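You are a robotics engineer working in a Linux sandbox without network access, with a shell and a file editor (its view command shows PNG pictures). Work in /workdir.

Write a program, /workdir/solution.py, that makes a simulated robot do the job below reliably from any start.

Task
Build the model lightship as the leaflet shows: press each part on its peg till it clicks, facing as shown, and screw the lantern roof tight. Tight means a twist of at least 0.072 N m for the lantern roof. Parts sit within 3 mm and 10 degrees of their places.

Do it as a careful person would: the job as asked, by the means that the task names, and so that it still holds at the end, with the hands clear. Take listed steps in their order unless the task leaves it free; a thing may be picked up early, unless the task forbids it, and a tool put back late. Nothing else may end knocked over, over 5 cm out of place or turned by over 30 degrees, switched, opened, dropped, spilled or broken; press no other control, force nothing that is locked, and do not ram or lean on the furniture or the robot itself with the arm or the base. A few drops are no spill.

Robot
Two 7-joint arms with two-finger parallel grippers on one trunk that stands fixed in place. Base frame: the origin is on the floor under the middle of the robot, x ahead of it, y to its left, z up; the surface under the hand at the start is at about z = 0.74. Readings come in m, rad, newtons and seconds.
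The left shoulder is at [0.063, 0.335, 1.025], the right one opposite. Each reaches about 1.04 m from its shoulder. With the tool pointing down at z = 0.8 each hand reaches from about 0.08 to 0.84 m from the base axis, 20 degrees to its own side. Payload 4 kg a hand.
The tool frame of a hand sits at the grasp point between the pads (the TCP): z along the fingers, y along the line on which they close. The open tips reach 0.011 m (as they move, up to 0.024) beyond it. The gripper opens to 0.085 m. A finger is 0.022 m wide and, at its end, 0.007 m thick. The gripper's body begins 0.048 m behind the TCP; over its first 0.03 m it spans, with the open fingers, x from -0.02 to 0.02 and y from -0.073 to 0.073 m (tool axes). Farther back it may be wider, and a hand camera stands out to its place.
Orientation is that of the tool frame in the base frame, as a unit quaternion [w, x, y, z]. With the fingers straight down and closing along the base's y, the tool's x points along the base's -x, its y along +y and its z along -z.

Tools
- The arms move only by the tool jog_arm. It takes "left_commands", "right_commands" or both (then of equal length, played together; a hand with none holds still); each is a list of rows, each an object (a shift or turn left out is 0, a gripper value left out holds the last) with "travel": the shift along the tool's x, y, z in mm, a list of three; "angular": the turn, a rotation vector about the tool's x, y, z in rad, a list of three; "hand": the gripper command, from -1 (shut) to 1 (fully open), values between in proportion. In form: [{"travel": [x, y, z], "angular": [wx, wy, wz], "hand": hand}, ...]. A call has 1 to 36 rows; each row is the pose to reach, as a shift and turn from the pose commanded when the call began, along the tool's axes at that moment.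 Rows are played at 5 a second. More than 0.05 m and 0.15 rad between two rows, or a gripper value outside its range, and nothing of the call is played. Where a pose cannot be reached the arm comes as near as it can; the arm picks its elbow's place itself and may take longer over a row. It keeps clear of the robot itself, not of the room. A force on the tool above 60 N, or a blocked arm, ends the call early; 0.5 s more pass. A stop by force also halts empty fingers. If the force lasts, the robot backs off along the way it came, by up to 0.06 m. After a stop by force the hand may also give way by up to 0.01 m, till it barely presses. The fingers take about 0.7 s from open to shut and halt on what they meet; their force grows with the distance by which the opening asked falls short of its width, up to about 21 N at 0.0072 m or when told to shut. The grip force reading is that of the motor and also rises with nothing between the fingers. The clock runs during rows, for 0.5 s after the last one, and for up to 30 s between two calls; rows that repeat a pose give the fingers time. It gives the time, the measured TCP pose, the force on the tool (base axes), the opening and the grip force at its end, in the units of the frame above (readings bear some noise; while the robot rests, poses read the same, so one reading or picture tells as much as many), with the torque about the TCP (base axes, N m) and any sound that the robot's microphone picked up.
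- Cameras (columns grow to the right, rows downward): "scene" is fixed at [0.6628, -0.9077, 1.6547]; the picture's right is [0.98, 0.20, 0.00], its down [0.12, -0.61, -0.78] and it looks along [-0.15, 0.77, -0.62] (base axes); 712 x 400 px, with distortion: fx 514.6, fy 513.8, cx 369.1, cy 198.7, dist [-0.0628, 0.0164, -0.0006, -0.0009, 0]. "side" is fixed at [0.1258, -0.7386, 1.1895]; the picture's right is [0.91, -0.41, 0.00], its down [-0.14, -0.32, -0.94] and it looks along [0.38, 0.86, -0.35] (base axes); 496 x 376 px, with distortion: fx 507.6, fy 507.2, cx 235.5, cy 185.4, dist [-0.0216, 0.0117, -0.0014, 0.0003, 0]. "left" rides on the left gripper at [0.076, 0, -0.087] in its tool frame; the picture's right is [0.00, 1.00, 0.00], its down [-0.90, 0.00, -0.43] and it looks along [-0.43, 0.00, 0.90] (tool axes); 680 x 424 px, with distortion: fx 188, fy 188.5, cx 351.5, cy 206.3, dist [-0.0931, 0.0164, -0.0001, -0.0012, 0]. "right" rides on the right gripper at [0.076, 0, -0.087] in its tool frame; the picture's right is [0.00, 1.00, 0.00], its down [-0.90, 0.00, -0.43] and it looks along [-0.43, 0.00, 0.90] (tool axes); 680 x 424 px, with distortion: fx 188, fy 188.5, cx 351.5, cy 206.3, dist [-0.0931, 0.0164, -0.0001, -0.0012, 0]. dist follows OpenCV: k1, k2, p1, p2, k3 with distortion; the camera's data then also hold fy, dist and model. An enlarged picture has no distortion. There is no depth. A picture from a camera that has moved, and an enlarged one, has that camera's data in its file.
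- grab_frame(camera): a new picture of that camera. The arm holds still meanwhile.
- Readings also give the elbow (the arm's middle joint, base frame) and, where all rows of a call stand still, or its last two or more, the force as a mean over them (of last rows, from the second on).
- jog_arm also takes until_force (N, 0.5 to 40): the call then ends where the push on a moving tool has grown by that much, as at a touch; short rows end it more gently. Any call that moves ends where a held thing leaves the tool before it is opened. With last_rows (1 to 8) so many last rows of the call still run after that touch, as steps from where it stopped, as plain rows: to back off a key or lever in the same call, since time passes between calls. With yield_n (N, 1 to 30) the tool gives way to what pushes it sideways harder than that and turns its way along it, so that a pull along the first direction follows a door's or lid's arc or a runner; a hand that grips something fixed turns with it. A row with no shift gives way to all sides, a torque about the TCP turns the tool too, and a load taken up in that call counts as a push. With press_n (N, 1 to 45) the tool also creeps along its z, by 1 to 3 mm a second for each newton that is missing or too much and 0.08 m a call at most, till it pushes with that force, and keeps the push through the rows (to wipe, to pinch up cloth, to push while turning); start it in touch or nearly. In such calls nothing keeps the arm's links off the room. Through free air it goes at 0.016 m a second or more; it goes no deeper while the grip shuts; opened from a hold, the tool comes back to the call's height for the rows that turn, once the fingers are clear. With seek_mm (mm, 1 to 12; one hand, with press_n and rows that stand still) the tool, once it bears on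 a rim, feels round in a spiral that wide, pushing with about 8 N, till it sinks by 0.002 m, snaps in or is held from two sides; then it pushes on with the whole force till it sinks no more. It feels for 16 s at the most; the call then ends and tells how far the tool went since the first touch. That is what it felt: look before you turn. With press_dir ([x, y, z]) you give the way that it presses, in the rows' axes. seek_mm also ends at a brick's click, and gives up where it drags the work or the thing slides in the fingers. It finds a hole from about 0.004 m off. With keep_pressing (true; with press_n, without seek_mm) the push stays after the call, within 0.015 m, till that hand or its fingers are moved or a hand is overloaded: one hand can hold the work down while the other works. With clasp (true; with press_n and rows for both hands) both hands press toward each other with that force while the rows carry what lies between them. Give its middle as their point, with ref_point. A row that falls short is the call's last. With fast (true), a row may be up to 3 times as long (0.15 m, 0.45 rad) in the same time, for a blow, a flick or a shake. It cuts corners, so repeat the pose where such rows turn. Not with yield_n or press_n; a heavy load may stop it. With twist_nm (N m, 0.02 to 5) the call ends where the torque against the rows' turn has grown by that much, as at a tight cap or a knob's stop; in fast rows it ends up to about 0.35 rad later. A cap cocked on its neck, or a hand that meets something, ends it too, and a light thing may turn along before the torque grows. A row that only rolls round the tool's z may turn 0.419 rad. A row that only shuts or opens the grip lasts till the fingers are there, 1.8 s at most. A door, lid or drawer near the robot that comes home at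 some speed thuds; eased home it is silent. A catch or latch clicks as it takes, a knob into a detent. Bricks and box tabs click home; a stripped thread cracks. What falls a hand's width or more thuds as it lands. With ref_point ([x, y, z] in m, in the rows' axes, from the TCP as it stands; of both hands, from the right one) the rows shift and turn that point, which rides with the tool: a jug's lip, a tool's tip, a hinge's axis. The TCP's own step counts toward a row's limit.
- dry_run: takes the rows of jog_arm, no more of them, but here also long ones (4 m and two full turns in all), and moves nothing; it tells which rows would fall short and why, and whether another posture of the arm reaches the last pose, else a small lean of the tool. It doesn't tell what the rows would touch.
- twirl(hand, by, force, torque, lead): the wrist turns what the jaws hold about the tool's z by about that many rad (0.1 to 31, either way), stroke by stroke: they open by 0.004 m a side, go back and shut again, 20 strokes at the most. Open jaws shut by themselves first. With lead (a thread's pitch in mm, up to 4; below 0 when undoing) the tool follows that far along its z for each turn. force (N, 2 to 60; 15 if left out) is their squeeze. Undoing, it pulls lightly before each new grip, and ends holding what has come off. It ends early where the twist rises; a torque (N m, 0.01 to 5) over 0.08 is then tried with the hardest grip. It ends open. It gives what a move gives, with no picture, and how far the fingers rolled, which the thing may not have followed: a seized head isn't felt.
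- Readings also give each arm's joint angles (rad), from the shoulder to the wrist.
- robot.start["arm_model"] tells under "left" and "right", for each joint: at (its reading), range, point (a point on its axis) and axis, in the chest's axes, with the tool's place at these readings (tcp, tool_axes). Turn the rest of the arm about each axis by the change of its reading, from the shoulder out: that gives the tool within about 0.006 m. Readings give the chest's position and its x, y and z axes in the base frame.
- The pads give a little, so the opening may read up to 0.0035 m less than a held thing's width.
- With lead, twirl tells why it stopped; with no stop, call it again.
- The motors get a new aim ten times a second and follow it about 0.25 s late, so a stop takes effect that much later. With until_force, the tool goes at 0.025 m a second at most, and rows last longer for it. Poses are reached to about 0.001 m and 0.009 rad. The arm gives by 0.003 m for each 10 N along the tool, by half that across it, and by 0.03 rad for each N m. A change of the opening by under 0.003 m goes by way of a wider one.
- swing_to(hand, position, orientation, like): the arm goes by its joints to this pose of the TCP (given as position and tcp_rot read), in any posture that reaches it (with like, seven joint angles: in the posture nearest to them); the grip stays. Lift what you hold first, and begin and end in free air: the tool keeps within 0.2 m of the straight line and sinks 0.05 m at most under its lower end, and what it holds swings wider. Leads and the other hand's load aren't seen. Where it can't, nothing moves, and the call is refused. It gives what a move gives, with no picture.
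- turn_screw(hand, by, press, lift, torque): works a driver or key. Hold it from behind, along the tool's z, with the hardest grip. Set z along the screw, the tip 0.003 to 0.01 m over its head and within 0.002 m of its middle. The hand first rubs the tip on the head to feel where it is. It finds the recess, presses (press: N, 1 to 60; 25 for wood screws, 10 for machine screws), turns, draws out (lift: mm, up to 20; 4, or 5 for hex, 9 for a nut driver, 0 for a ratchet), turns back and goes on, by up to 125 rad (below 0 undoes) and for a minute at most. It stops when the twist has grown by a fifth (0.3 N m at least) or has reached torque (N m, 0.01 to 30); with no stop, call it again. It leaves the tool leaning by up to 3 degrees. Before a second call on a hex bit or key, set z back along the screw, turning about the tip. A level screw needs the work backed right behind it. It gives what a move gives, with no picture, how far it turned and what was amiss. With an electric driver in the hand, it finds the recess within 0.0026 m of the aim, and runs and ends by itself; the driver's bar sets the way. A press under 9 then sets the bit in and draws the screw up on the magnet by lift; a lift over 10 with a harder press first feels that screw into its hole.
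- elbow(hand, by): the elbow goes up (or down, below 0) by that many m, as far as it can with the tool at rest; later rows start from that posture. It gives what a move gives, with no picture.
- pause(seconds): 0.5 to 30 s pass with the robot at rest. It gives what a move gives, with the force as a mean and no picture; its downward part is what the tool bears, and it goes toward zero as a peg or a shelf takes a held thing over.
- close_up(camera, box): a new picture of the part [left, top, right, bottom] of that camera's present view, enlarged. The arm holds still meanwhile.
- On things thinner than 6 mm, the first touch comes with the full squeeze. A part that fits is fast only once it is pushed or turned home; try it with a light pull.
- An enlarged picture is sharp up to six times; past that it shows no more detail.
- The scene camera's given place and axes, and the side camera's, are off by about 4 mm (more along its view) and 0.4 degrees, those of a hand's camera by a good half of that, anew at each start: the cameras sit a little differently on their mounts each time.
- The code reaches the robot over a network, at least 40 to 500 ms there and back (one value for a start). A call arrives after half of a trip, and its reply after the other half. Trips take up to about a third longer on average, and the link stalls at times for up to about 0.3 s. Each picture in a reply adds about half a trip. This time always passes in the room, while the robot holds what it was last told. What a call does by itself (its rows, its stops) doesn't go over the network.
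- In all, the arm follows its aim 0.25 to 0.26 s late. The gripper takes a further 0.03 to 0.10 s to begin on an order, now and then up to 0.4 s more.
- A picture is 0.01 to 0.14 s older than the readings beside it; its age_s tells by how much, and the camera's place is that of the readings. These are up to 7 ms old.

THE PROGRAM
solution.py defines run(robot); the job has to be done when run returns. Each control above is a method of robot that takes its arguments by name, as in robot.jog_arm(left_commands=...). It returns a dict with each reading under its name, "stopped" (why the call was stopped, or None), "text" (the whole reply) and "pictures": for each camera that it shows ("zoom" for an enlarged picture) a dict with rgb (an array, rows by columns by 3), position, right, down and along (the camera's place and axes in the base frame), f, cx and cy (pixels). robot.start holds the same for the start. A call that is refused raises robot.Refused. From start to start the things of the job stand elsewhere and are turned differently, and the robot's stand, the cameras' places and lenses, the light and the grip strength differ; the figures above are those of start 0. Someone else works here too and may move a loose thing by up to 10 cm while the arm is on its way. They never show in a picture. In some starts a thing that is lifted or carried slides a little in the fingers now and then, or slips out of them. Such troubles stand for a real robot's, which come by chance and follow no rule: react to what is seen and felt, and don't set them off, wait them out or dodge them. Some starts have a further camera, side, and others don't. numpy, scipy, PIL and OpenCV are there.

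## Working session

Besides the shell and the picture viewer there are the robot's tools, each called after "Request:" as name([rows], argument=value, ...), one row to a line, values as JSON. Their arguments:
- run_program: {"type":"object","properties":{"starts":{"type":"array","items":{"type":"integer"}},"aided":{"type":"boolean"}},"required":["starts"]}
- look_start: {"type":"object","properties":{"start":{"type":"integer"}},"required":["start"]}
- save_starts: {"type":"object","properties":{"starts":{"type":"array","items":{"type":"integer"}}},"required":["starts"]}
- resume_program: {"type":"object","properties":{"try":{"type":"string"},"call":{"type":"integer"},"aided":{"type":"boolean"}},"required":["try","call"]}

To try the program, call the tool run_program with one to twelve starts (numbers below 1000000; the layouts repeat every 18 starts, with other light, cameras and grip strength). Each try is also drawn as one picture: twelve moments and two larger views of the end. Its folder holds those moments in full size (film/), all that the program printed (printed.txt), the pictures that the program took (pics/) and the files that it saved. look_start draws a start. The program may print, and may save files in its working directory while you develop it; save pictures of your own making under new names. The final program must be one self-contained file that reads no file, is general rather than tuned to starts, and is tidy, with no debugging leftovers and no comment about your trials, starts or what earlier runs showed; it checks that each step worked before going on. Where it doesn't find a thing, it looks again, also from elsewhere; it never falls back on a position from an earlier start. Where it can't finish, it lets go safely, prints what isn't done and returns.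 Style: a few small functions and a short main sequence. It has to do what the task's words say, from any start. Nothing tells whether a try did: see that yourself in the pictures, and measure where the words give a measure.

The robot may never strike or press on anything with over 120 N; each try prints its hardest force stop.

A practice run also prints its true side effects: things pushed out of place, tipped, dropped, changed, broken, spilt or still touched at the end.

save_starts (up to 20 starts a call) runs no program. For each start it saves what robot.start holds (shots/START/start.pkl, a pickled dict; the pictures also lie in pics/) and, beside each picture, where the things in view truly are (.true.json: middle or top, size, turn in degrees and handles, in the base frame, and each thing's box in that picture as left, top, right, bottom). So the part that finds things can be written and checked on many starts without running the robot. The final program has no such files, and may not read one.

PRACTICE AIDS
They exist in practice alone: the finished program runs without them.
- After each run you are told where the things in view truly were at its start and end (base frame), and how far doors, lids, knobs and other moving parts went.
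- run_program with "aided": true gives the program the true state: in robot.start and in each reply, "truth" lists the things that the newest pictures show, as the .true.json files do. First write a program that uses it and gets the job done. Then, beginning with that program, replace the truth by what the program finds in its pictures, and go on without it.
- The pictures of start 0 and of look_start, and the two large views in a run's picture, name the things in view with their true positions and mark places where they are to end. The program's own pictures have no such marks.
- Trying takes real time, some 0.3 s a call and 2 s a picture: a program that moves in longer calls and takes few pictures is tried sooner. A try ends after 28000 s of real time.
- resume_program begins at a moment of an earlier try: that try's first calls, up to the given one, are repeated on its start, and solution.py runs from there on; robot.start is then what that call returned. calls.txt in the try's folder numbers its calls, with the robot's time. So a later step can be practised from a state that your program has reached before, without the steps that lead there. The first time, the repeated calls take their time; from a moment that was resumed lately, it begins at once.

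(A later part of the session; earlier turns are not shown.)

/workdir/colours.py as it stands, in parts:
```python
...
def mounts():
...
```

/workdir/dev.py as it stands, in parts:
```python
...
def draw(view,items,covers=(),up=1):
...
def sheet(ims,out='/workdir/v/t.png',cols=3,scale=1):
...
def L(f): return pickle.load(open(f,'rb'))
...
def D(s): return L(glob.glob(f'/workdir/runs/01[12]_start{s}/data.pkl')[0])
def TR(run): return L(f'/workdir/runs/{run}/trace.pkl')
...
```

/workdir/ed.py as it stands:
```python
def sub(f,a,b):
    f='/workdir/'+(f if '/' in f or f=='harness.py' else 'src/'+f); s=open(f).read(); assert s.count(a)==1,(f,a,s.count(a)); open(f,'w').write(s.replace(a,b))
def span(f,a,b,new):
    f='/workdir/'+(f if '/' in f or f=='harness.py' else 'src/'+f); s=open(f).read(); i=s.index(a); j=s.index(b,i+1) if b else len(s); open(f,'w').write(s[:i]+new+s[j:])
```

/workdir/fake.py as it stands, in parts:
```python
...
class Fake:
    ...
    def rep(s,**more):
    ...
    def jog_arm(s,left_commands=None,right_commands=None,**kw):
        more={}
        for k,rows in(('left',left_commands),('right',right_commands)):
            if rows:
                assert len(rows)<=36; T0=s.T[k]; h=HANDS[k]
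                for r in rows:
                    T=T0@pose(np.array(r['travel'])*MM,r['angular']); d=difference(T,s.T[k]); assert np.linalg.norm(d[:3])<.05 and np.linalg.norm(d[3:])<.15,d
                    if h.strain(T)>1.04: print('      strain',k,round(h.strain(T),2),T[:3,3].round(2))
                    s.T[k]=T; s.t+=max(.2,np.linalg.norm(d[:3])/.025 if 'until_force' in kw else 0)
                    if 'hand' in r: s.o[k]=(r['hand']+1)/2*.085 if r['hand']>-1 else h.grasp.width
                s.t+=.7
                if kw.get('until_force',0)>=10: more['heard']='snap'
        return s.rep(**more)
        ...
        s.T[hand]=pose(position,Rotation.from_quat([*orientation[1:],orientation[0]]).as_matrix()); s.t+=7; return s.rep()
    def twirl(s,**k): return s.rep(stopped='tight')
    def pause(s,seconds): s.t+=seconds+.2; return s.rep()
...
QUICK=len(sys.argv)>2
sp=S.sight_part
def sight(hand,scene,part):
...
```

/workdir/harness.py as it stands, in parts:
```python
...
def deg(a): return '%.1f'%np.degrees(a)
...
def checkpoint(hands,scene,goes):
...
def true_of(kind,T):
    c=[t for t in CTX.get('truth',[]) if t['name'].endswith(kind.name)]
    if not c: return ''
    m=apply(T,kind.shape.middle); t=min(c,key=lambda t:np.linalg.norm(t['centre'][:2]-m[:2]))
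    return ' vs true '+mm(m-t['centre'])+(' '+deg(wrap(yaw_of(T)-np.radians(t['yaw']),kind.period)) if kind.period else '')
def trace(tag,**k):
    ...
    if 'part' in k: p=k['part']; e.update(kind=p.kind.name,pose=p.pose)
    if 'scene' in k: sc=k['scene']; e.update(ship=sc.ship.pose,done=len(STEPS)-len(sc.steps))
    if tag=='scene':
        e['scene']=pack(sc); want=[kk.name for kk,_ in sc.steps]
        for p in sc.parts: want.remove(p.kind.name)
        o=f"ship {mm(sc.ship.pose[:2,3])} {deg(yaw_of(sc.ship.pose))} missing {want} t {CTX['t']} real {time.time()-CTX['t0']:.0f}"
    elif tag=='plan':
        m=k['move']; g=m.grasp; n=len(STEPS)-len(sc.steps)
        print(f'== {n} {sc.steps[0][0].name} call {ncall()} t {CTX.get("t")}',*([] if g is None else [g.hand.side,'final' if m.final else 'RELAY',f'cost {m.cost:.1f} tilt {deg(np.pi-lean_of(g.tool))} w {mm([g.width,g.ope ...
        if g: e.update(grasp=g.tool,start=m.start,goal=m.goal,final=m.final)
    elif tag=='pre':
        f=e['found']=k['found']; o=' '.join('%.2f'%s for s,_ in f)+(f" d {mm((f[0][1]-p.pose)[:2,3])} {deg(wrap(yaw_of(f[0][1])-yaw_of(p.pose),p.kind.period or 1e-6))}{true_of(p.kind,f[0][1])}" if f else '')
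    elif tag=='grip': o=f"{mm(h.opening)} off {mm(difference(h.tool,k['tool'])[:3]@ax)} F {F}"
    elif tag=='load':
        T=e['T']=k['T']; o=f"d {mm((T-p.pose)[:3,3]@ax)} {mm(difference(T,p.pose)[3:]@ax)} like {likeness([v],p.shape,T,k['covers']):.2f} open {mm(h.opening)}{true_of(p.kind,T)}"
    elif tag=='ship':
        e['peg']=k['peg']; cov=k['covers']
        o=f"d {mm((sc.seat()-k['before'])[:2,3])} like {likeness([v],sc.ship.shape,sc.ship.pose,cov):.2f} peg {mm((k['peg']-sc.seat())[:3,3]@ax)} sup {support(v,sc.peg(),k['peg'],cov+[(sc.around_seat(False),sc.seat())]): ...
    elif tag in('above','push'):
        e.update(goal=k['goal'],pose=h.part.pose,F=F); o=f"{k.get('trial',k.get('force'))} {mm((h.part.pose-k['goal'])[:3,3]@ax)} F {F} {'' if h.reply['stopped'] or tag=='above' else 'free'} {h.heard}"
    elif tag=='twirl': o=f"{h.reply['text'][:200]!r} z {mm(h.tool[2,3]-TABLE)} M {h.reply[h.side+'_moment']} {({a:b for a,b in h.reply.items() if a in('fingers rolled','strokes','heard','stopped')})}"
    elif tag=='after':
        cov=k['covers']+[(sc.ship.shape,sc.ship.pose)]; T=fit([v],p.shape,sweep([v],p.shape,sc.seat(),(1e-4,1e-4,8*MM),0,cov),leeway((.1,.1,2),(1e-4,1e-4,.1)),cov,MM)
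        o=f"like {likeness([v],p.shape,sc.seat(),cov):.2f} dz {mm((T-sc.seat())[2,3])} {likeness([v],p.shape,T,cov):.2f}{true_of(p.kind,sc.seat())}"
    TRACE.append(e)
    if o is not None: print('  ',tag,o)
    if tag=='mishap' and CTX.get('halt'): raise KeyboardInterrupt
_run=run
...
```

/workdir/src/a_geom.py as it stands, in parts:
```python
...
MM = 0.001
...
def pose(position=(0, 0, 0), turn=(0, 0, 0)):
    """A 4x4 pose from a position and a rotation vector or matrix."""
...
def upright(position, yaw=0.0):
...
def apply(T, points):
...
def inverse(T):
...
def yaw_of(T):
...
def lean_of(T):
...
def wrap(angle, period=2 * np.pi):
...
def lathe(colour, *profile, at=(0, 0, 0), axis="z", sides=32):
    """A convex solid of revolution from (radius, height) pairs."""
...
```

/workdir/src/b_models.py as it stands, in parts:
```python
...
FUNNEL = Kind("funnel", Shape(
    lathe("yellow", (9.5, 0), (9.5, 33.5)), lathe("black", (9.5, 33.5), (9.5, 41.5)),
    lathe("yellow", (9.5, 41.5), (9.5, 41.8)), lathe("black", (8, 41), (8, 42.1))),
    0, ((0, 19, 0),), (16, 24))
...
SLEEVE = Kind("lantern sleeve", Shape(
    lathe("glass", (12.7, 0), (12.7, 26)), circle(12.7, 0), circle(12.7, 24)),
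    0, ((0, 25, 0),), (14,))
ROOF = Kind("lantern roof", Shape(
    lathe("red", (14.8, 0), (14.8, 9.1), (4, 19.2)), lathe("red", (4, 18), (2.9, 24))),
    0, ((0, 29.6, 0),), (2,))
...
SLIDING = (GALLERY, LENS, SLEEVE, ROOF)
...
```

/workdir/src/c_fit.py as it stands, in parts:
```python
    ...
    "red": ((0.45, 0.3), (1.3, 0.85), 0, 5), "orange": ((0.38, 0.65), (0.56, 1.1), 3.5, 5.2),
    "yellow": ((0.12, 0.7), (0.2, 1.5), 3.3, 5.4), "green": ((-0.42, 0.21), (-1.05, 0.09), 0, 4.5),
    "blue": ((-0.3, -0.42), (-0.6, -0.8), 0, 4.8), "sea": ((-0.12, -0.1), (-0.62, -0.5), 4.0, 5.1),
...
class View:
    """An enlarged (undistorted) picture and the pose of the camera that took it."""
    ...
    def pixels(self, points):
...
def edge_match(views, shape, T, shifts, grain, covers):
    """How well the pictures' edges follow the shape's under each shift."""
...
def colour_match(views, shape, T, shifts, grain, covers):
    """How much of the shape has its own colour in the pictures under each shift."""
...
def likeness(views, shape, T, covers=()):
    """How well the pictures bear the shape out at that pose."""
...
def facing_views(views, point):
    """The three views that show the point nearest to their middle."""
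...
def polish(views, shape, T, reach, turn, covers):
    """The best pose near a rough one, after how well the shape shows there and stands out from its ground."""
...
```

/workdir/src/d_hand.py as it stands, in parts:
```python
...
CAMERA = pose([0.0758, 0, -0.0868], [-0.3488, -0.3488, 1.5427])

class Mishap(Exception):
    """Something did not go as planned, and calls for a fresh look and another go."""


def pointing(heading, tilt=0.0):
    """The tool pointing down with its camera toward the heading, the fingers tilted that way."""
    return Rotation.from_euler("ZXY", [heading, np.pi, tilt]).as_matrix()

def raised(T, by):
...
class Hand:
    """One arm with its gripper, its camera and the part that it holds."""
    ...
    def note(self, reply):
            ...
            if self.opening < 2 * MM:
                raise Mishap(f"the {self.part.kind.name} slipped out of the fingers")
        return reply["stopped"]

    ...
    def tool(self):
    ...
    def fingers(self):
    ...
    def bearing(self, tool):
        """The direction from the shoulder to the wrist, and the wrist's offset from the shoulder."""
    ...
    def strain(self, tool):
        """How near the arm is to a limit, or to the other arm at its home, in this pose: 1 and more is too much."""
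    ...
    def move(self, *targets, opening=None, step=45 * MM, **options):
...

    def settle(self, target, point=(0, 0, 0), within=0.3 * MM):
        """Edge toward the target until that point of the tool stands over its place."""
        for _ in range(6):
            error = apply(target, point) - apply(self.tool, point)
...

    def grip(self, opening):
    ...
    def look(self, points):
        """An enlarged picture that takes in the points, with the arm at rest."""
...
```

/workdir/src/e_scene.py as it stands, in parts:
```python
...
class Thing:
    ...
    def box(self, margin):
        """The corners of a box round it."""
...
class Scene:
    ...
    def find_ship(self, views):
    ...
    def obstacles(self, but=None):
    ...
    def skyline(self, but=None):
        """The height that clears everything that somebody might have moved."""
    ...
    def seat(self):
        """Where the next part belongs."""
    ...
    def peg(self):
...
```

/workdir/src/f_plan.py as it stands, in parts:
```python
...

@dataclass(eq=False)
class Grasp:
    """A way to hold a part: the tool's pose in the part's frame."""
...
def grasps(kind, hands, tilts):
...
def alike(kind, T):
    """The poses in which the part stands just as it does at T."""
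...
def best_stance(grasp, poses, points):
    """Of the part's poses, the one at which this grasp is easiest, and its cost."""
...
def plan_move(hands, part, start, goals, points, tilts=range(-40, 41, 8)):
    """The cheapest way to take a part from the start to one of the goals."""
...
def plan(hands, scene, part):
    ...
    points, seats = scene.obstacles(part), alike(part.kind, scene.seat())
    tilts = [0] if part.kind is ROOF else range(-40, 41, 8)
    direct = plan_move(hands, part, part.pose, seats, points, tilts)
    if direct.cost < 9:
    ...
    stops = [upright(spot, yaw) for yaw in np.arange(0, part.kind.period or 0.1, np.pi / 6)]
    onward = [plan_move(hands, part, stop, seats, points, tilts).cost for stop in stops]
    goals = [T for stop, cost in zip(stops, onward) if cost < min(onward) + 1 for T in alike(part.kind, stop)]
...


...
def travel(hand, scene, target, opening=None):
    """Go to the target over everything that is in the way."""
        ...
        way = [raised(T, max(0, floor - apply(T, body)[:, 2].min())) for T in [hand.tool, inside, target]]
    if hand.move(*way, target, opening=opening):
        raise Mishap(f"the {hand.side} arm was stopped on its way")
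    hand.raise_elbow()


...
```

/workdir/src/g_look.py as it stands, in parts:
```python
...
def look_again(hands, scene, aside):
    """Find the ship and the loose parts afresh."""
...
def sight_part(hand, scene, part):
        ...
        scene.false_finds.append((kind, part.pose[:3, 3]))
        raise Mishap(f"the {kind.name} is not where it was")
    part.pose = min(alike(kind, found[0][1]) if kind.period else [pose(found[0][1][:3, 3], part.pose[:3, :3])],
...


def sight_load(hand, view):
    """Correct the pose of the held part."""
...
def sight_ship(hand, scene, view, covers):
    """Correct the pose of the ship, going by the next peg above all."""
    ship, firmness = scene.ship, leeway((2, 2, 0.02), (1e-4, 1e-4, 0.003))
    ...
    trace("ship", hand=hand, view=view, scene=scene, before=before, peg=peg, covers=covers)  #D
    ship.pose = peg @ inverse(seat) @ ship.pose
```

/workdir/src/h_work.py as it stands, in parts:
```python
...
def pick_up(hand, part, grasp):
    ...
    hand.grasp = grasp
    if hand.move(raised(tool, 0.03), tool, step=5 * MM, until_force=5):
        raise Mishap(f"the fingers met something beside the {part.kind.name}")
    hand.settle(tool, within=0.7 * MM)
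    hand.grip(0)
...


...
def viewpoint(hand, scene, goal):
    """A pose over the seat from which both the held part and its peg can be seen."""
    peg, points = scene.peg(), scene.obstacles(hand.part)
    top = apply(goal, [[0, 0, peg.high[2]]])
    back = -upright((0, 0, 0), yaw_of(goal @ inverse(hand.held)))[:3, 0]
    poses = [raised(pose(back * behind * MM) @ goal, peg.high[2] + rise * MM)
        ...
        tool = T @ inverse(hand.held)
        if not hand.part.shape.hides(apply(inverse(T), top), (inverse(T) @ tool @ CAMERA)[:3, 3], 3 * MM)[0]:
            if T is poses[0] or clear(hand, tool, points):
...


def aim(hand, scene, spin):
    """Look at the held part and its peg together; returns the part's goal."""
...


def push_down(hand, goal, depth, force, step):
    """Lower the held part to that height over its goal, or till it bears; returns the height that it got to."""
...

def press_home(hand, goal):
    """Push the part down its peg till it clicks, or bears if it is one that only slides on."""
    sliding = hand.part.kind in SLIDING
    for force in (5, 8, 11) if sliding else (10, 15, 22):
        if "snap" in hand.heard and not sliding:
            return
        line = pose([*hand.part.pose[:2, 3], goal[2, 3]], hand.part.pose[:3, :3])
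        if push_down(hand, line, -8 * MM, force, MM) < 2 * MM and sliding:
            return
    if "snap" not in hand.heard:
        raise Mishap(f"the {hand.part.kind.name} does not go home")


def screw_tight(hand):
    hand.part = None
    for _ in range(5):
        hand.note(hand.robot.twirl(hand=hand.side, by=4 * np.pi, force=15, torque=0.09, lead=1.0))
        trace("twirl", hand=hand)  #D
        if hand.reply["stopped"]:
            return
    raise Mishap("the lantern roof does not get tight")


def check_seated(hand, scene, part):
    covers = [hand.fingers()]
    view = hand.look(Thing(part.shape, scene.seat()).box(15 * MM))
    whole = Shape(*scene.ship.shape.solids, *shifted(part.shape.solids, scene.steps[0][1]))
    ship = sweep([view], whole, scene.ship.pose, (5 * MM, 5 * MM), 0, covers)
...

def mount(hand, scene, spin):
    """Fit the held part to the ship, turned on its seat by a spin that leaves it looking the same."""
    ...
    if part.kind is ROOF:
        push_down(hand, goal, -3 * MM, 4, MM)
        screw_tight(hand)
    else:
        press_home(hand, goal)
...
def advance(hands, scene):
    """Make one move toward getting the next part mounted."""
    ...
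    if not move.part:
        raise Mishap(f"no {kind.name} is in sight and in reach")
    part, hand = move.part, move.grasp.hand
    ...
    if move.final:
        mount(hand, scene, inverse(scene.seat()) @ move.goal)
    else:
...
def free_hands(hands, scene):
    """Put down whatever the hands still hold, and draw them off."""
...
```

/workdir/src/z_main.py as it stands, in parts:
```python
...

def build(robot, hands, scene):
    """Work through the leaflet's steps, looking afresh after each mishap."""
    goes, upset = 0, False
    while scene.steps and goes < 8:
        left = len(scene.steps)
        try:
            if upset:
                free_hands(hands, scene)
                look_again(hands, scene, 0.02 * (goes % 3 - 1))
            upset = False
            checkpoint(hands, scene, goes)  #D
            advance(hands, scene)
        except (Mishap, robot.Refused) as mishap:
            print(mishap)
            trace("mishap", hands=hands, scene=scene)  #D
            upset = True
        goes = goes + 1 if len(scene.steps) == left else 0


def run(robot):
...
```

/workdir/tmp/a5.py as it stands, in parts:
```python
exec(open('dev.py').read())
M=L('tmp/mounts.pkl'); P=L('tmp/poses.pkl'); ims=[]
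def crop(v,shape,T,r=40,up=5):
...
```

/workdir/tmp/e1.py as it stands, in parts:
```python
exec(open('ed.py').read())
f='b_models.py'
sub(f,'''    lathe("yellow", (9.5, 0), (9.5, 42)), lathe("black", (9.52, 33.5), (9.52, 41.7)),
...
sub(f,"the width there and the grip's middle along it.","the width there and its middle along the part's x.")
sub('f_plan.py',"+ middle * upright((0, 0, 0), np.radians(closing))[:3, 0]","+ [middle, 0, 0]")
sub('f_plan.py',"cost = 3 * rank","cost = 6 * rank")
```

View /workdir/v/t.png

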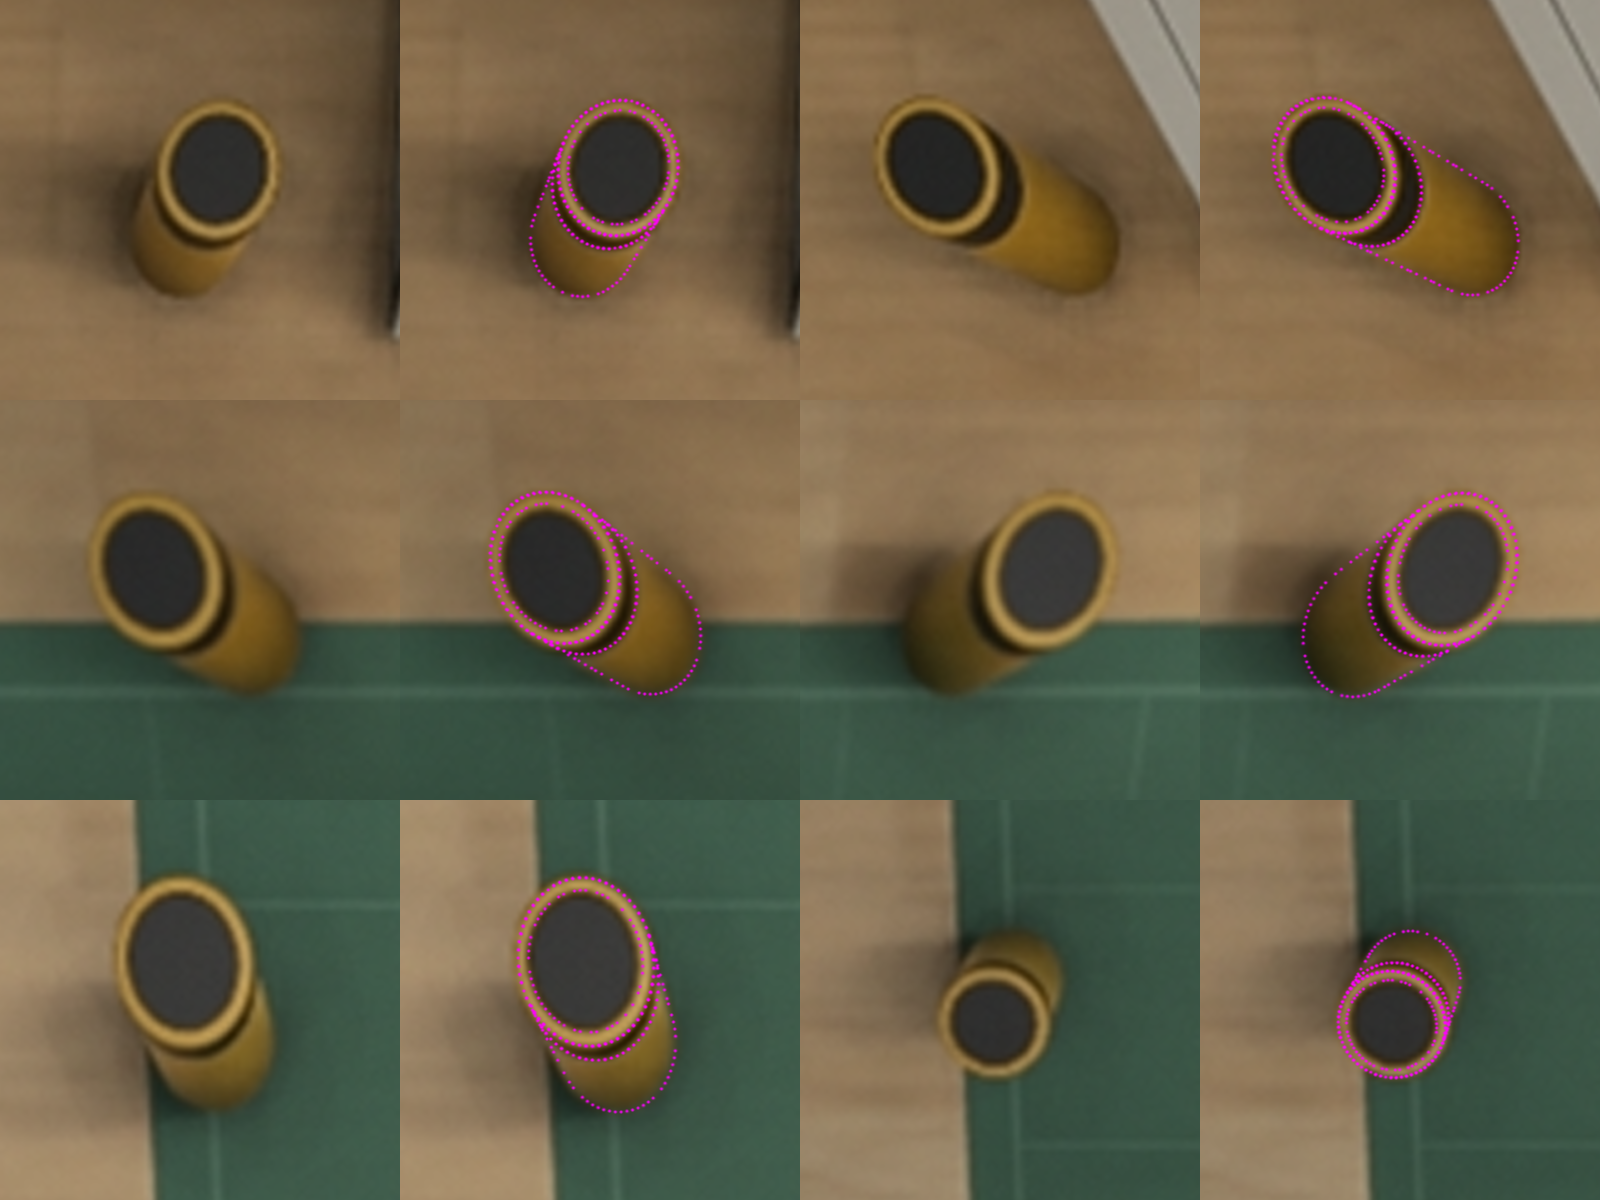

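```bash
cd /workdir && cat > tmp/e2.py <<'E'
exec(open('ed.py').read())
f='b_models.py'
sub(f,'''lathe("black", (9.5, 33.5), (9.5, 41.5)),
    lathe("yellow", (9.5, 41.5), (9.5, 41.8)), lathe("black", (8, 41), (8, 42.1))),''','''lathe("black", (9.5, 33.5), (9.5, 41.2)),
    lathe("tan", (9.5, 41.2), (9.5, 41.8)), lathe("black", (7.7, 41), (7.7, 42.2))),''')
sub('c_fit.py','"yellow": ((0.12, 0.7), (0.2, 1.5), 3.3, 5.4)','"yellow": ((0.13, 0.58), (0.2, 1.5), 3.3, 5.4)')
sub('d_hand.py','''    def settle(self, target, point=(0, 0, 0), within=0.3 * MM):
        """Edge toward the target until that point of the tool stands over its place."""
        for _ in range(6):''','''    def settle(self, target, point=(0, 0, 0), within=0.4 * MM):
        """Edge toward the target until that point of the tool stands over its place."""
        for _ in range(3):''')
f='h_work.py'
sub(f,"hand.settle(tool, within=0.7 * MM)","hand.settle(tool, within=MM)")
sub(f,'''    top = apply(goal, [[0, 0, peg.high[2]]])
''','''    top = apply(goal, peg.corners[peg.corners[:, 2] > peg.high[2] - 0.1 * MM])
''')
sub(f,"(inverse(T) @ tool @ CAMERA)[:3, 3], 3 * MM)[0]:","(inverse(T) @ tool @ CAMERA)[:3, 3], 3 * MM).any():")
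span(f,"def press_home","def check_seated",'''def press_home(hand, goal):
    """Push the part down its peg till it clicks, or bears if it is one that only slides on."""
    for force in (10, 15, 22):
        line = pose([*hand.part.pose[:2, 3], goal[2, 3]], hand.part.pose[:3, :3])
        if push_down(hand, line, -8 * MM, force, MM) < 1.5 * MM and ("snap" in hand.heard or hand.part.kind in SLIDING):
            return
    if "snap" not in hand.heard:
        raise Mishap(f"the {hand.part.kind.name} does not go home")


def screw_tight(hand, goal):
    """Set the roof on its thread, take it from straight above and turn it till the twist is reached."""
    push_down(hand, goal, -3 * MM, 6, MM)
    roof, hand.part = hand.part, None
    if lean_of(hand.tool) < np.radians(178):
        hand.grip(hand.grasp.opening)
        plumb = next(grasps(ROOF, [hand], [0])).tool[:3, 3]
        hand.move(pose(apply(roof.pose, plumb), pointing(yaw_of(hand.tool))), step=5 * MM)
    for _ in range(4):
        hand.note(hand.robot.twirl(hand=hand.side, by=8 * np.pi, force=15, torque=0.11, lead=0.7))
        trace("twirl", hand=hand)  #D
        if "torque" in (hand.reply["stopped"] or ""):
            return
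    raise Mishap("the lantern roof does not get tight")


''')
sub(f,'''        push_down(hand, goal, -3 * MM, 4, MM)
        screw_tight(hand)
''','''        screw_tight(hand, goal)
''')
sub('f_plan.py','''    tilts = [0] if part.kind is ROOF else range(-40, 41, 8)
    direct = plan_move(hands, part, part.pose, seats, points, tilts)''','''    direct = plan_move(hands, part, part.pose, seats, points)''')
sub('f_plan.py',"plan_move(hands, part, stop, seats, points, tilts)","plan_move(hands, part, stop, seats, points)")
E
python tmp/e2.py; python - <<'E'
exec(open('/workdir/dev.py').read())
d=TR('015_start18')
for n,a,r in d['calls']:
    if n=='twirl': print(a,{k:v for k,v in r.items() if k not in('text','truth') and not k.startswith('right')})
class R: start=d['start']
H=[Hand(R,'left'),Hand(R,'right')]; P=L('/workdir/tmp/poses.pkl')
g=next(grasps(ROOF,H,[0]))
for s in range(18):
    T=P[s][0][1]@pose([.0245,0,.152]); print(s,T[:3,3],[round(np.linalg.norm(h.bearing(T@g.tool)[1]),3) for h in H])
print(d['start']['arm_model']['left'])
E
```

```text
{'hand': 'left', 'by': 12.566370614359172, 'force': 15, 'torque': 0.09, 'lead': 1.0} {'stopped': None, 't': 734.9, 'left_position': [0.5553, 0.0862, 0.9186], 'left_tcp_rot': [0.0, 0.242, 0.97, -0.006], 'left_wrist_force': [0.2, 0.6, -0.2], 'left_mean force': [-0.28, -0.01, 0.16], 'left_moment': [-0.01, -0.01, 0.02], 'left_opening': 0.0445, 'left_finger_force': 0.1, 'left_joint angles': [0.031, 0.833, -0.853, 1.285, 0.609, 1.283, 2.749], 'left_elbow': [0.3688, 0.3279, 1.3099], 'chest position': [-0.0, 0.0001, 1.0248], 'chest axes': [[1.0, 0.0, 0.0], [0.0, 1.0, 0.0], [0.0, 0.0, 1.0]], 'fingers rolled': 12.566, 'strokes': 5, 'pictures': {}}
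{'hand': 'left', 'by': 12.566370614359172, 'force': 15, 'torque': 0.09, 'lead': 1.0} {'stopped': 'the twist at the wrist rose to the torque asked for', 't': 774.6, 'left_position': [0.5549, 0.0861, 0.9183], 'left_tcp_rot': [-0.002, -0.222, 0.975, -0.005], 'left_wrist_force': [0.7, 0.0, -0.1], 'left_mean force': [-0.03, -0.17, -0.01], 'left_moment': [-0.04, 0.02, -0.04], 'left_opening': 0.0442, 'left_finger_force': 0.0, 'left_joint angles': [0.127, 0.763, -0.627, 1.29, 0.435, 1.22, 1.927], 'left_elbow': [0.3474, 0.2978, 1.3332], 'chest position': [-0.0, 0.0001, 1.0248], 'chest axes': [[1.0, 0.0, 0.0], [0.0, 1.0, 0.0], [0.0, 0.0, 1.0]], 'fingers rolled': 5.794, 'strokes': 4, 'pictures': {}}
0 [0.555 0.086 0.892] [np.float64(0.587), np.float64(0.677)]
1 [ 0.506 -0.015  0.892] [np.float64(0.599), np.float64(0.581)]
2 [0.49  0.005 0.892] [np.float64(0.576), np.float64(0.581)]
3 [0.685 0.009 0.892] [np.float64(0.73), np.float64(0.737)]
4 [0.522 0.032 0.892] [np.float64(0.586), np.float64(0.62)]
5 [0.606 0.012 0.892] [np.float64(0.663), np.float64(0.674)]
6 [0.682 0.004 0.892] [np.float64(0.731), np.float64(0.733)]
7 [0.579 0.015 0.892] [np.float64(0.639), np.float64(0.654)]
8 [ 0.542 -0.021  0.892] [np.float64(0.63), np.float64(0.606)]
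9 [ 0.581 -0.018  0.892] [np.float64(0.659), np.float64(0.639)]
10 [0.471 0.075 0.892] [np.float64(0.524), np.float64(0.611)]
11 [ 0.498 -0.003  0.892] [np.float64(0.587), np.float64(0.582)]
12 [0.487 0.048 0.892] [np.float64(0.551), np.float64(0.605)]
13 [0.586 0.074 0.892] [np.float64(0.618), np.float64(0.693)]
14 [0.507 0.104 0.892] [np.float64(0.54), np.float64(0.655)]
15 [0.557 0.091 0.892] [np.float64(0.586), np.float64(0.681)]
16 [ 0.595 -0.019  0.892] [np.float64(0.67), np.float64(0.65)]
17 [0.54  0.056 0.892] [np.float64(0.588), np.float64(0.647)]
{'at': [0.62884, 0.42691, 1.35211, 1.44513, -0.41644, 1.59488, -2.45009], 'range': [[-3.05433, 3.05433], [-2.19911, 2.19911], [-3.05433, 3.05433], [0.03491, 2.53073], [-3.05433, 3.05433], [-2.04204, 2.04204], [-3.05433, 3.05433]], 'point': [[0.06, 0.33, -0.1284], [0.0632, 0.3343, 0.0], [0.1374, 0.2883, 0.1915], [0.2116, 0.2326, 0.3804], [0.3759, 0.361, 0.383], [0.4575, 0.4284, 0.3857], [0.4578, 0.4283, 0.2182]], 'axis': [[0.0, 0.0, -1.0], [0.5881, 0.8088, 0.0], [0.3349, -0.2435, 0.9102], [-0.591, 0.6981, 0.4042], [0.7701, 0.6375, 0.025], [-0.6377, 0.7703, -0.0002], [0.0008, 0.0004, -1.0]], 'slides': [False, False, False, False, False, False, False], 'tcp': [0.4579, 0.4284, 0.0762], 'tool_axes': [[-1.0, 0.0, -0.0008], [0.0, 1.0, 0.0004], [0.0008, 0.0004, -1.0]]}
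```

```bash
cd /workdir && python - <<'E'
exec(open('/workdir/dev.py').read())
d=TR('015_start18')
for i in (240,241,242,243): 
    n,a,r=d['calls'][i]; print(i+1,n,{k:v for k,v in a.items() if 'commands' not in k},'\n'.join(l for l in r['text'].split('\n') if not l.startswith(('right','chest','left_j','left_e','truth')))[:900])
E
grep -h -o "heard[^,]*, [a-z]*" -r runs/*/printed.txt | sort | uniq -c | sort -rn | head; grep -h "pop" -r runs/*/printed.txt | cut -c1-250 | head -20
```

```text
241 jog_arm {'until_force': 7} t: 425.7
left_position: [0.5508, 0.1705, 0.8535]
left_tcp_rot: [-0.001, 0.722, -0.692, 0.004]
left_wrist_force: [2.5, -2.6, -0.8]
left_moment: [-0.12, -0.11, -0.02]
left_opening: 0.0189
left_finger_force: 28.9
left joints allow a turn about the tool's z of: [2.618, -5.061]
242 jog_arm {'until_force': 10} t: 428.2
left_position: [0.5507, 0.1704, 0.8516]
left_tcp_rot: [-0.001, 0.722, -0.692, 0.001]
left_wrist_force: [0.4, -1.7, -0.6]
left_moment: [-0.07, -0.04, 0.0]
left_opening: 0.0189
left_finger_force: 29.3
left joints allow a turn about the tool's z of: [2.618, -5.061]
heard: snap, pop
stopped in row 9 (left hand): the force on the tool changed by as much as was asked; the commanded pose now lies on the row's line, as far along as the tool got
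243 jog_arm {} t: 429.3
left_position: [0.5497, 0.171, 0.8516]
left_tcp_rot: [-0.001, 0.722, -0.692, 0.001]
left_wrist_force: [0.0, -0.7, -0.4]
left_mean force: [0.21, -0.39, 0.11]
left_moment: [-0.01, -0.01, -0.02]
left_opening: 0.0336
left_finger_force: 0.0
left joints allow a turn about the tool's z of: [2.618, -5.061]
244 jog_arm {} t: 431.0
left_position: [0.5487, 0.1711, 0.9016]
left_tcp_rot: [-0.001, 0.722, -0.692, 0.001]
left_wrist_force: [0.1, -0.1, 0.5]
left_moment: [0.01, -0.05, 0.01]
left_opening: 0.0336
left_finger_force: 0.1
left joints allow a turn about the tool's z of: [2.618, -5.061]
     11 heard': 'snap', 
      3 heard': 'snap, pop
      2 heard': 'pop', 
  pull rel [0.1, -1.4, -3.5] F [-0.4, 0.3, 1.5] M [-0.01, 0.05, -0.01] open 14.9 t 245.7 stopped: stopped in row 5 (left hand): the force on the tool changed by as much as was asked; the commanded pose now lies on the row's line, as far along as the 
  pull rel [1.9, -1.6, -2.7] F [0.3, -0.3, 2.2] M [-0.04, -0.03, 0.0] open 14.5 t 279.7 stopped: stopped in row 3 (left hand): the force on the tool changed by as much as was asked; the commanded pose now lies on the row's line, as far along as the t
  seek rel [-0.7, 1.5, 0.0] F [-0.1, 0.0, 0.2] M [-0.04, -0.05, -0.04] open 18.3 t 310.1 stopped: stopped in row 3 (left hand): it sank and bears again, or is held from two sides; the commanded pose is now the measured one | {'the left tool went sinc
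  seek rel [3.7, -0.5, 0.1] F [0.4, 0.0, 0.6] M [-0.03, -0.01, -0.02] open 33.6 t 392.6 stopped: stopped in row 3 (left hand): it sank and bears again, or is held from two sides; the commanded pose is now the measured one | {'the left tool went since
   ! 242 jog_arm  {'heard': 'snap, pop'}
   push 10 [-0.1 -0.3 0.1] F [0.4, -1.7, -0.6]  snap, pop
```

```bash
cd /workdir && cat > tmp/e3.py <<'E'
exec(open('ed.py').read())
sub('d_hand.py','''class Mishap(Exception):
    """Something did not go as planned, and calls for a fresh look and another go."""
''','''class Mishap(Exception):
    """Something did not go as planned, and calls for another go."""


class Lost(Mishap):
    """Things are not where they were, so that the other go begins with a look at the whole table."""
''')
sub('d_hand.py','raise Mishap(f"the {self.part.kind.name} slipped out','raise Lost(f"the {self.part.kind.name} slipped out')
f='f_plan.py'
sub(f,'''    if hand.move(*way, target, opening=opening):
        raise Mishap(f"the {hand.side} arm was stopped on its way")
''','''    if hand.move(*way, opening=opening) or hand.move(target, step=5 * MM, until_force=6):
        hand.move(raised(hand.tool, 0.03))
        raise Lost(f"the {hand.side} arm was stopped on its way")
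''')
sub(f,'''    if hand.move(*way, opening=opening) or hand.move(target, step=5 * MM, until_force=6):''','''    if hand.move(*way, opening=opening) or hand.move(target, **(GENTLY if hand.part else {})):''')
sub(f,'''@dataclass(eq=False)
class Grasp:''','''GENTLY = {"step": 5 * MM, "until_force": 5}


@dataclass(eq=False)
class Grasp:''')
f='g_look.py'
sub(f,'raise Mishap(f"the {kind.name} is not where it was")','raise Lost(f"the {kind.name} is not where it was")')
sub(f,'''    """Correct the pose of the ship, going by the next peg above all."""''','''    """Correct the pose of the ship, going by the next peg above all; returns how well the view bears it out."""''')
sub(f,'''    ship.pose = peg @ inverse(seat) @ ship.pose
''','''    ship.pose = peg @ inverse(seat) @ ship.pose
    return likeness([view], ship.shape, ship.pose, covers)
''')
f='h_work.py'
sub(f,"tool, step=5 * MM, until_force=5):","tool, **GENTLY):")
span(f,"def aim(","def push_down",'''def aim(hand, scene):
    """Bring the held part over its peg and look at the two together; returns the part's goal."""
    part = hand.part
    for _ in range(3):
        stance = best_stance(hand.grasp, alike(part.kind, scene.seat()), scene.obstacles(part))[1]
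        if stance is None:
            break
        spin = inverse(scene.seat()) @ stance
        travel(hand, scene, viewpoint(hand, scene, stance))
        view = hand.look(np.vstack([part.box(4 * MM), Thing(scene.peg(), scene.seat()).box(12 * MM)]))
        sight_load(hand, view)
        if sight_ship(hand, scene, view, [hand.fingers(), (part.shape, part.pose)]) > 0.3:
            return scene.seat() @ spin
        hand.move(raised(hand.tool, scene.skyline(part) + 0.03 - part.pose[2, 3]))
        scene.find_ship([hand.look(scene.ship.box(0.05))])
    raise Lost("the ship is not where it was")


''')
span(f,"def press_home","def check_seated",'''def press_home(hand, goal):
    """Push the part down its peg till it clicks, or bears if it is one that only slides on."""
    for force in (10, 14, 18, 22):
        line = pose([*hand.part.pose[:2, 3], goal[2, 3]], hand.part.pose[:3, :3])
        low = push_down(hand, line, -8 * MM, force, MM) < 1.5 * MM
        if "pop" in hand.heard:
            hand.move(raised(hand.tool, 4 * MM))
            hand.heard = ""
        elif low and ("snap" in hand.heard or hand.part.kind in SLIDING and hand.reply["stopped"]):
            return
    if "snap" not in hand.heard:
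        raise Mishap(f"the {hand.part.kind.name} does not go home")


def screw_tight(hand, goal):
    """Set the roof on its thread, take it from as straight above as the arm can, and turn it till it is tight."""
    push_down(hand, goal, -3 * MM, 6, MM)
    rim, hand.part = apply(hand.part.pose, [0, 0, 4.5 * MM]), None
    hand.grip(hand.grasp.opening)
    tools = (pose(rim, pointing(hand.bearing(hand.tool)[0], tilt)) @ pose([0, 0, -0.014]) for tilt in np.arange(0, 0.1, 0.01))
    hand.move(min(tools, key=lambda tool: max(hand.strain(tool), 0.98)), step=5 * MM)
    trace("plumb", hand=hand)  #D
    for _ in range(4):
        hand.note(hand.robot.twirl(hand=hand.side, by=8 * np.pi, force=15, torque=0.11, lead=0.7))
        trace("twirl", hand=hand)  #D
        if "torque" in (hand.reply["stopped"] or ""):
            return
    raise Mishap("the lantern roof does not get tight")


''')
span(f,"def mount(","    hand.heard","""def mount(hand, scene):
    \"\"\"Fit the held part to the ship.\"\"\"
    part, goal = hand.part, aim(hand, scene)
""")
sub(f,"mount(hand, scene, inverse(scene.seat()) @ move.goal)","mount(hand, scene)")
sub(f,'raise Mishap(f"no {kind.name} is in sight','raise Lost(f"no {kind.name} is in sight')
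span('z_main.py',"def build","def run",'''def build(robot, hands, scene):
    """Work through the leaflet's steps, with several goes at each."""
    goes, mishap = 0, None
    while scene.steps and goes < 8:
        left = len(scene.steps)
        try:
            free_hands(hands, scene)
            if isinstance(mishap, Lost):
                look_again(hands, scene, 0.02 * (goes % 3 - 1))
            checkpoint(hands, scene, goes)  #D
            mishap = None
            advance(hands, scene)
        except (Mishap, robot.Refused) as trouble:
            print(mishap := trouble)
            trace("mishap", hands=hands, scene=scene, goes=goes)  #D
        goes = goes + 1 if len(scene.steps) == left else 0


''')
sub('harness.py',"if tag=='mishap' and CTX.get('halt'): raise KeyboardInterrupt","if tag=='mishap' and k['goes']>=CTX.get('halt',99): raise KeyboardInterrupt")
sub('harness.py',"""o=f"{h.reply['text'][:200]!r} z {""","""o=f"z {""")
sub('harness.py',"    elif tag=='twirl':","    elif tag=='plumb': o=f'tilt {deg(np.pi-lean_of(h.tool))} strain {h.strain(h.tool):.2f} {h.reply[h.side+\"_joint angles\"]}'\n    elif tag=='twirl':")
sub('harness.py',"+(' '+deg(wrap(yaw_of(T)-np.radians(t['yaw']),kind.period)) if kind.period else '')","+(' '+deg(wrap(yaw_of(T)-np.radians(t['yaw']),kind.period)) if kind.period else '')+(f\" TILT {t['tilt']}\" if t['tilt']>1 else '')")
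sub('harness.py',"t {CTX.get(\"t\")}',*(","t {CTX.get(\"t\")} real {time.time()-CTX[\"t0\"]:.0f}',*(")
sub('fake.py'.replace('fake','./fake'),"return s.rep(stopped='tight')","return s.rep(stopped='torque')")
sub('./fake.py',"more['heard']='snap'","more.update(heard='snap',stopped='as was asked')")
sub('./fake.py',"sp=S.sight_part","S.likeness=lambda *a,**k:.9\nsp=S.sight_part")
E
python tmp/e3.py && bash mk.sh '{"halt":3}' && export OMP_NUM_THREADS=1 OPENBLAS_NUM_THREADS=1 && (python tsearch.py 1 2 4 5 6 7 9 > tmp/s1.txt 2>&1 &  python fake.py 3 > tmp/f3.txt 2>&1; grep -v "^   [a-z]" tmp/f3.txt | cut -c1-170; grep plumb tmp/f3.txt; python tsearch.py 10 11 12 > tmp/s2.txt 2>&1; cat tmp/s1.txt tmp/s2.txt)
```

```text
{"halt":3}
== 0 windlass call 32 t 43.6 real 2 left final cost 6.1 tilt 16.0 w [16.0 30.0] head -85.5 -0.6 at [654.0 272.3]
== 1 deckhouse call 52 t 74.7 real 3 left final cost 1.5 tilt 0.0 w [40.0 54.0] head -85.7 -90.6 at [551.1 118.0]
== 2 ventilator call 72 t 104.7 real 12 right final cost 3.4 tilt 8.0 w [13.6 27.6] head 133.0 -0.6 at [577.8 -60.7]
== 3 ventilator call 95 t 143.8 real 13 left final cost 3.7 tilt 8.0 w [13.6 27.6] head 25.0 -0.6 at [456.6 355.1]
== 4 lifeboat call 117 t 178.4 real 15 left final cost 1.4 tilt 0.0 w [15.6 29.6] head 43.3 -90.6 at [633.5 326.7]
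== 5 lifeboat call 138 t 210.9 real 17 left final cost 2.7 tilt 8.0 w [15.6 29.6] head -33.1 89.4 at [471.3 410.7]
== 6 fog horn call 158 t 242.3 real 18 left final cost 4.5 tilt 8.0 w [18.5 32.5] head 10.4 -0.6 at [698.4 360.4]
== 7 funnel call 178 t 271.5 real 20 left final cost 1.6 tilt 0.0 w [19.0 33.0] head -15.0 -90.6 at [561.8 237.2]
== 8 wheelhouse call 198 t 300.1 real 22 left final cost 2.1 tilt 0.0 w [34.0 48.0] head 12.3 -90.6 at [579.8 14.2]
== 9 light tower call 218 t 331.3 real 23 left final cost 2.5 tilt 8.0 w [24.5 38.5] head -0.0 -30.6 at [552.7 323.3]
== 10 railed gallery call 238 t 363.7 real 26 left final cost 2.9 tilt 8.0 w [46.0 60.0] head -45.0 -30.6 at [471.0 -7.3]
== 11 beacon lens call 259 t 398.6 real 33 right final cost 6.7 tilt 8.0 w [15.6 29.6] head 15.0 29.4 at [585.0 -122.4]
== 12 lantern sleeve call 282 t 437.1 real 36 left final cost 4.1 tilt 8.0 w [25.0 39.0] head -45.0 -30.6 at [431.1 -91.9]
== 13 lantern roof call 305 t 476.8 real 38 right final cost 4.2 tilt 16.0 w [29.6 43.6] head 75.0 29.4 at [490.2 -213.0]
== 14 buoy call 330 t 512.2 real 40 right final cost 0.2 tilt 0.0 w [18.0 32.0] head -0.0 29.4 at [577.9 -303.7]
== 15 mast call 351 t 546.3 real 44 left final cost 6.6 tilt 24.0 w [12.0 26.0] head -45.0 -15.6 at [643.3 -240.4]
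      strain left 1.07 [ 0.64 -0.24  1.02]
      strain left 1.07 [ 0.64 -0.24  1.02]
== 16 mast call 373 t 586.3 real 47 right final cost 2.1 tilt 8.0 w [12.0 26.0] head 15.0 29.4 at [707.5 -240.3]
calls 397 t 628.4 real 49
   plumb tilt 3.4 strain 0.97 [-0.127, 0.548, -0.796, 1.337, 0.387, 1.412, 2.487]
1 masts 0.064 buoy [array([ 0.277, -0.13 ])] 128s
2 masts 0.064 buoy [array([ 0.308, -0.051])] 125s
4 masts 0.064 buoy [array([0.316, 0.147])] 132s
10 masts 0.064 buoy [array([0.257, 0.126])] 139s
11 lantern sleeve(345mm,0) masts 0.064 buoy [array([0.35 , 0.076])] 121s
12 masts 0.064 buoy [array([0.256, 0.175])] 124s
```

```bash
cd /workdir && export OMP_NUM_THREADS=1 OPENBLAS_NUM_THREADS=1 && cat > tmp/a6.py <<'E'
exec(open('dev.py').read())
M=L('tmp/mounts.pkl'); P=L('tmp/poses.pkl'); ims=[]
def crop(v,shape,T,r=40,up=3):
    c=v.pixels(apply(T,shape.middle)).round().astype(int); im=draw(v,[(shape,T)],up=up); raw=cv2.resize(v.rgb,None,fx=up,fy=up,interpolation=cv2.INTER_CUBIC)
    return [cv2.getRectSubPix(i,(2*r*up,2*r*up),tuple(map(float,c*up))) for i in (raw,im)]
for s in range(18):
    vs=[View(e['pic'],M[s,e['side']]) for e in D(s)['log'] if e['tag']=='survey']
    T=[T for n,T in P[s] if 'sleeve' in n][0]; sc,T=polish(vs,SLEEVE.shape,T,.003,0,())
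    fv=facing_views(vs,T[:3,3]); z=np.zeros((1,3))
    around = 2.2 * SLEEVE.shape.spread * np.array([upright((0, 0, 0), a)[:3, 0] for a in np.arange(8) * np.pi / 4])
    print(s,len(fv),'%.2f col %.2f edge %.2f around %.2f'%(sc,colour_match(fv,SLEEVE.shape,T,z,.0006,())[0],edge_match(fv,SLEEVE.shape,T,z,.0006,())[0],colour_match(fv,SLEEVE.shape,T,around,.002,()).mean()))
    c=crop(fv[0],SLEEVE.shape,T); ims+=c
sheet(ims,cols=6)
E
python tmp/a6.py; sleep 120; cat tmp/s1.txt
```

```text
0 3 0.32 col 0.94 edge 0.33 around 0.20
1 2 0.32 col 0.95 edge 0.34 around 0.23
2 2 0.27 col 0.96 edge 0.44 around 0.48
3 3 0.37 col 0.98 edge 0.45 around 0.32
4 3 0.27 col 0.82 edge 0.29 around 0.16
5 2 0.33 col 0.97 edge 0.39 around 0.31
6 3 0.40 col 0.98 edge 0.52 around 0.34
7 2 0.20 col 0.84 edge 0.34 around 0.46
8 2 0.33 col 0.93 edge 0.40 around 0.29
9 3 0.35 col 0.90 edge 0.37 around 0.19
10 2 0.32 col 0.96 edge 0.31 around 0.19
11 2 0.13 col 0.52 edge 0.29 around 0.37
12 3 0.31 col 0.91 edge 0.30 around 0.15
13 3 0.24 col 0.79 edge 0.30 around 0.24
14 2 0.32 col 0.78 edge 0.34 around 0.09
15 2 0.29 col 0.91 edge 0.31 around 0.24
16 1 0.25 col 0.91 edge 0.47 around 0.52
17 3 0.29 col 0.80 edge 0.33 around 0.17
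1 masts 0.064 buoy [array([ 0.277, -0.13 ])] 128s
2 masts 0.064 buoy [array([ 0.308, -0.051])] 125s
4 masts 0.064 buoy [array([0.316, 0.147])] 132s
5 masts 0.064 buoy [array([ 0.477, -0.108])] 107s
```

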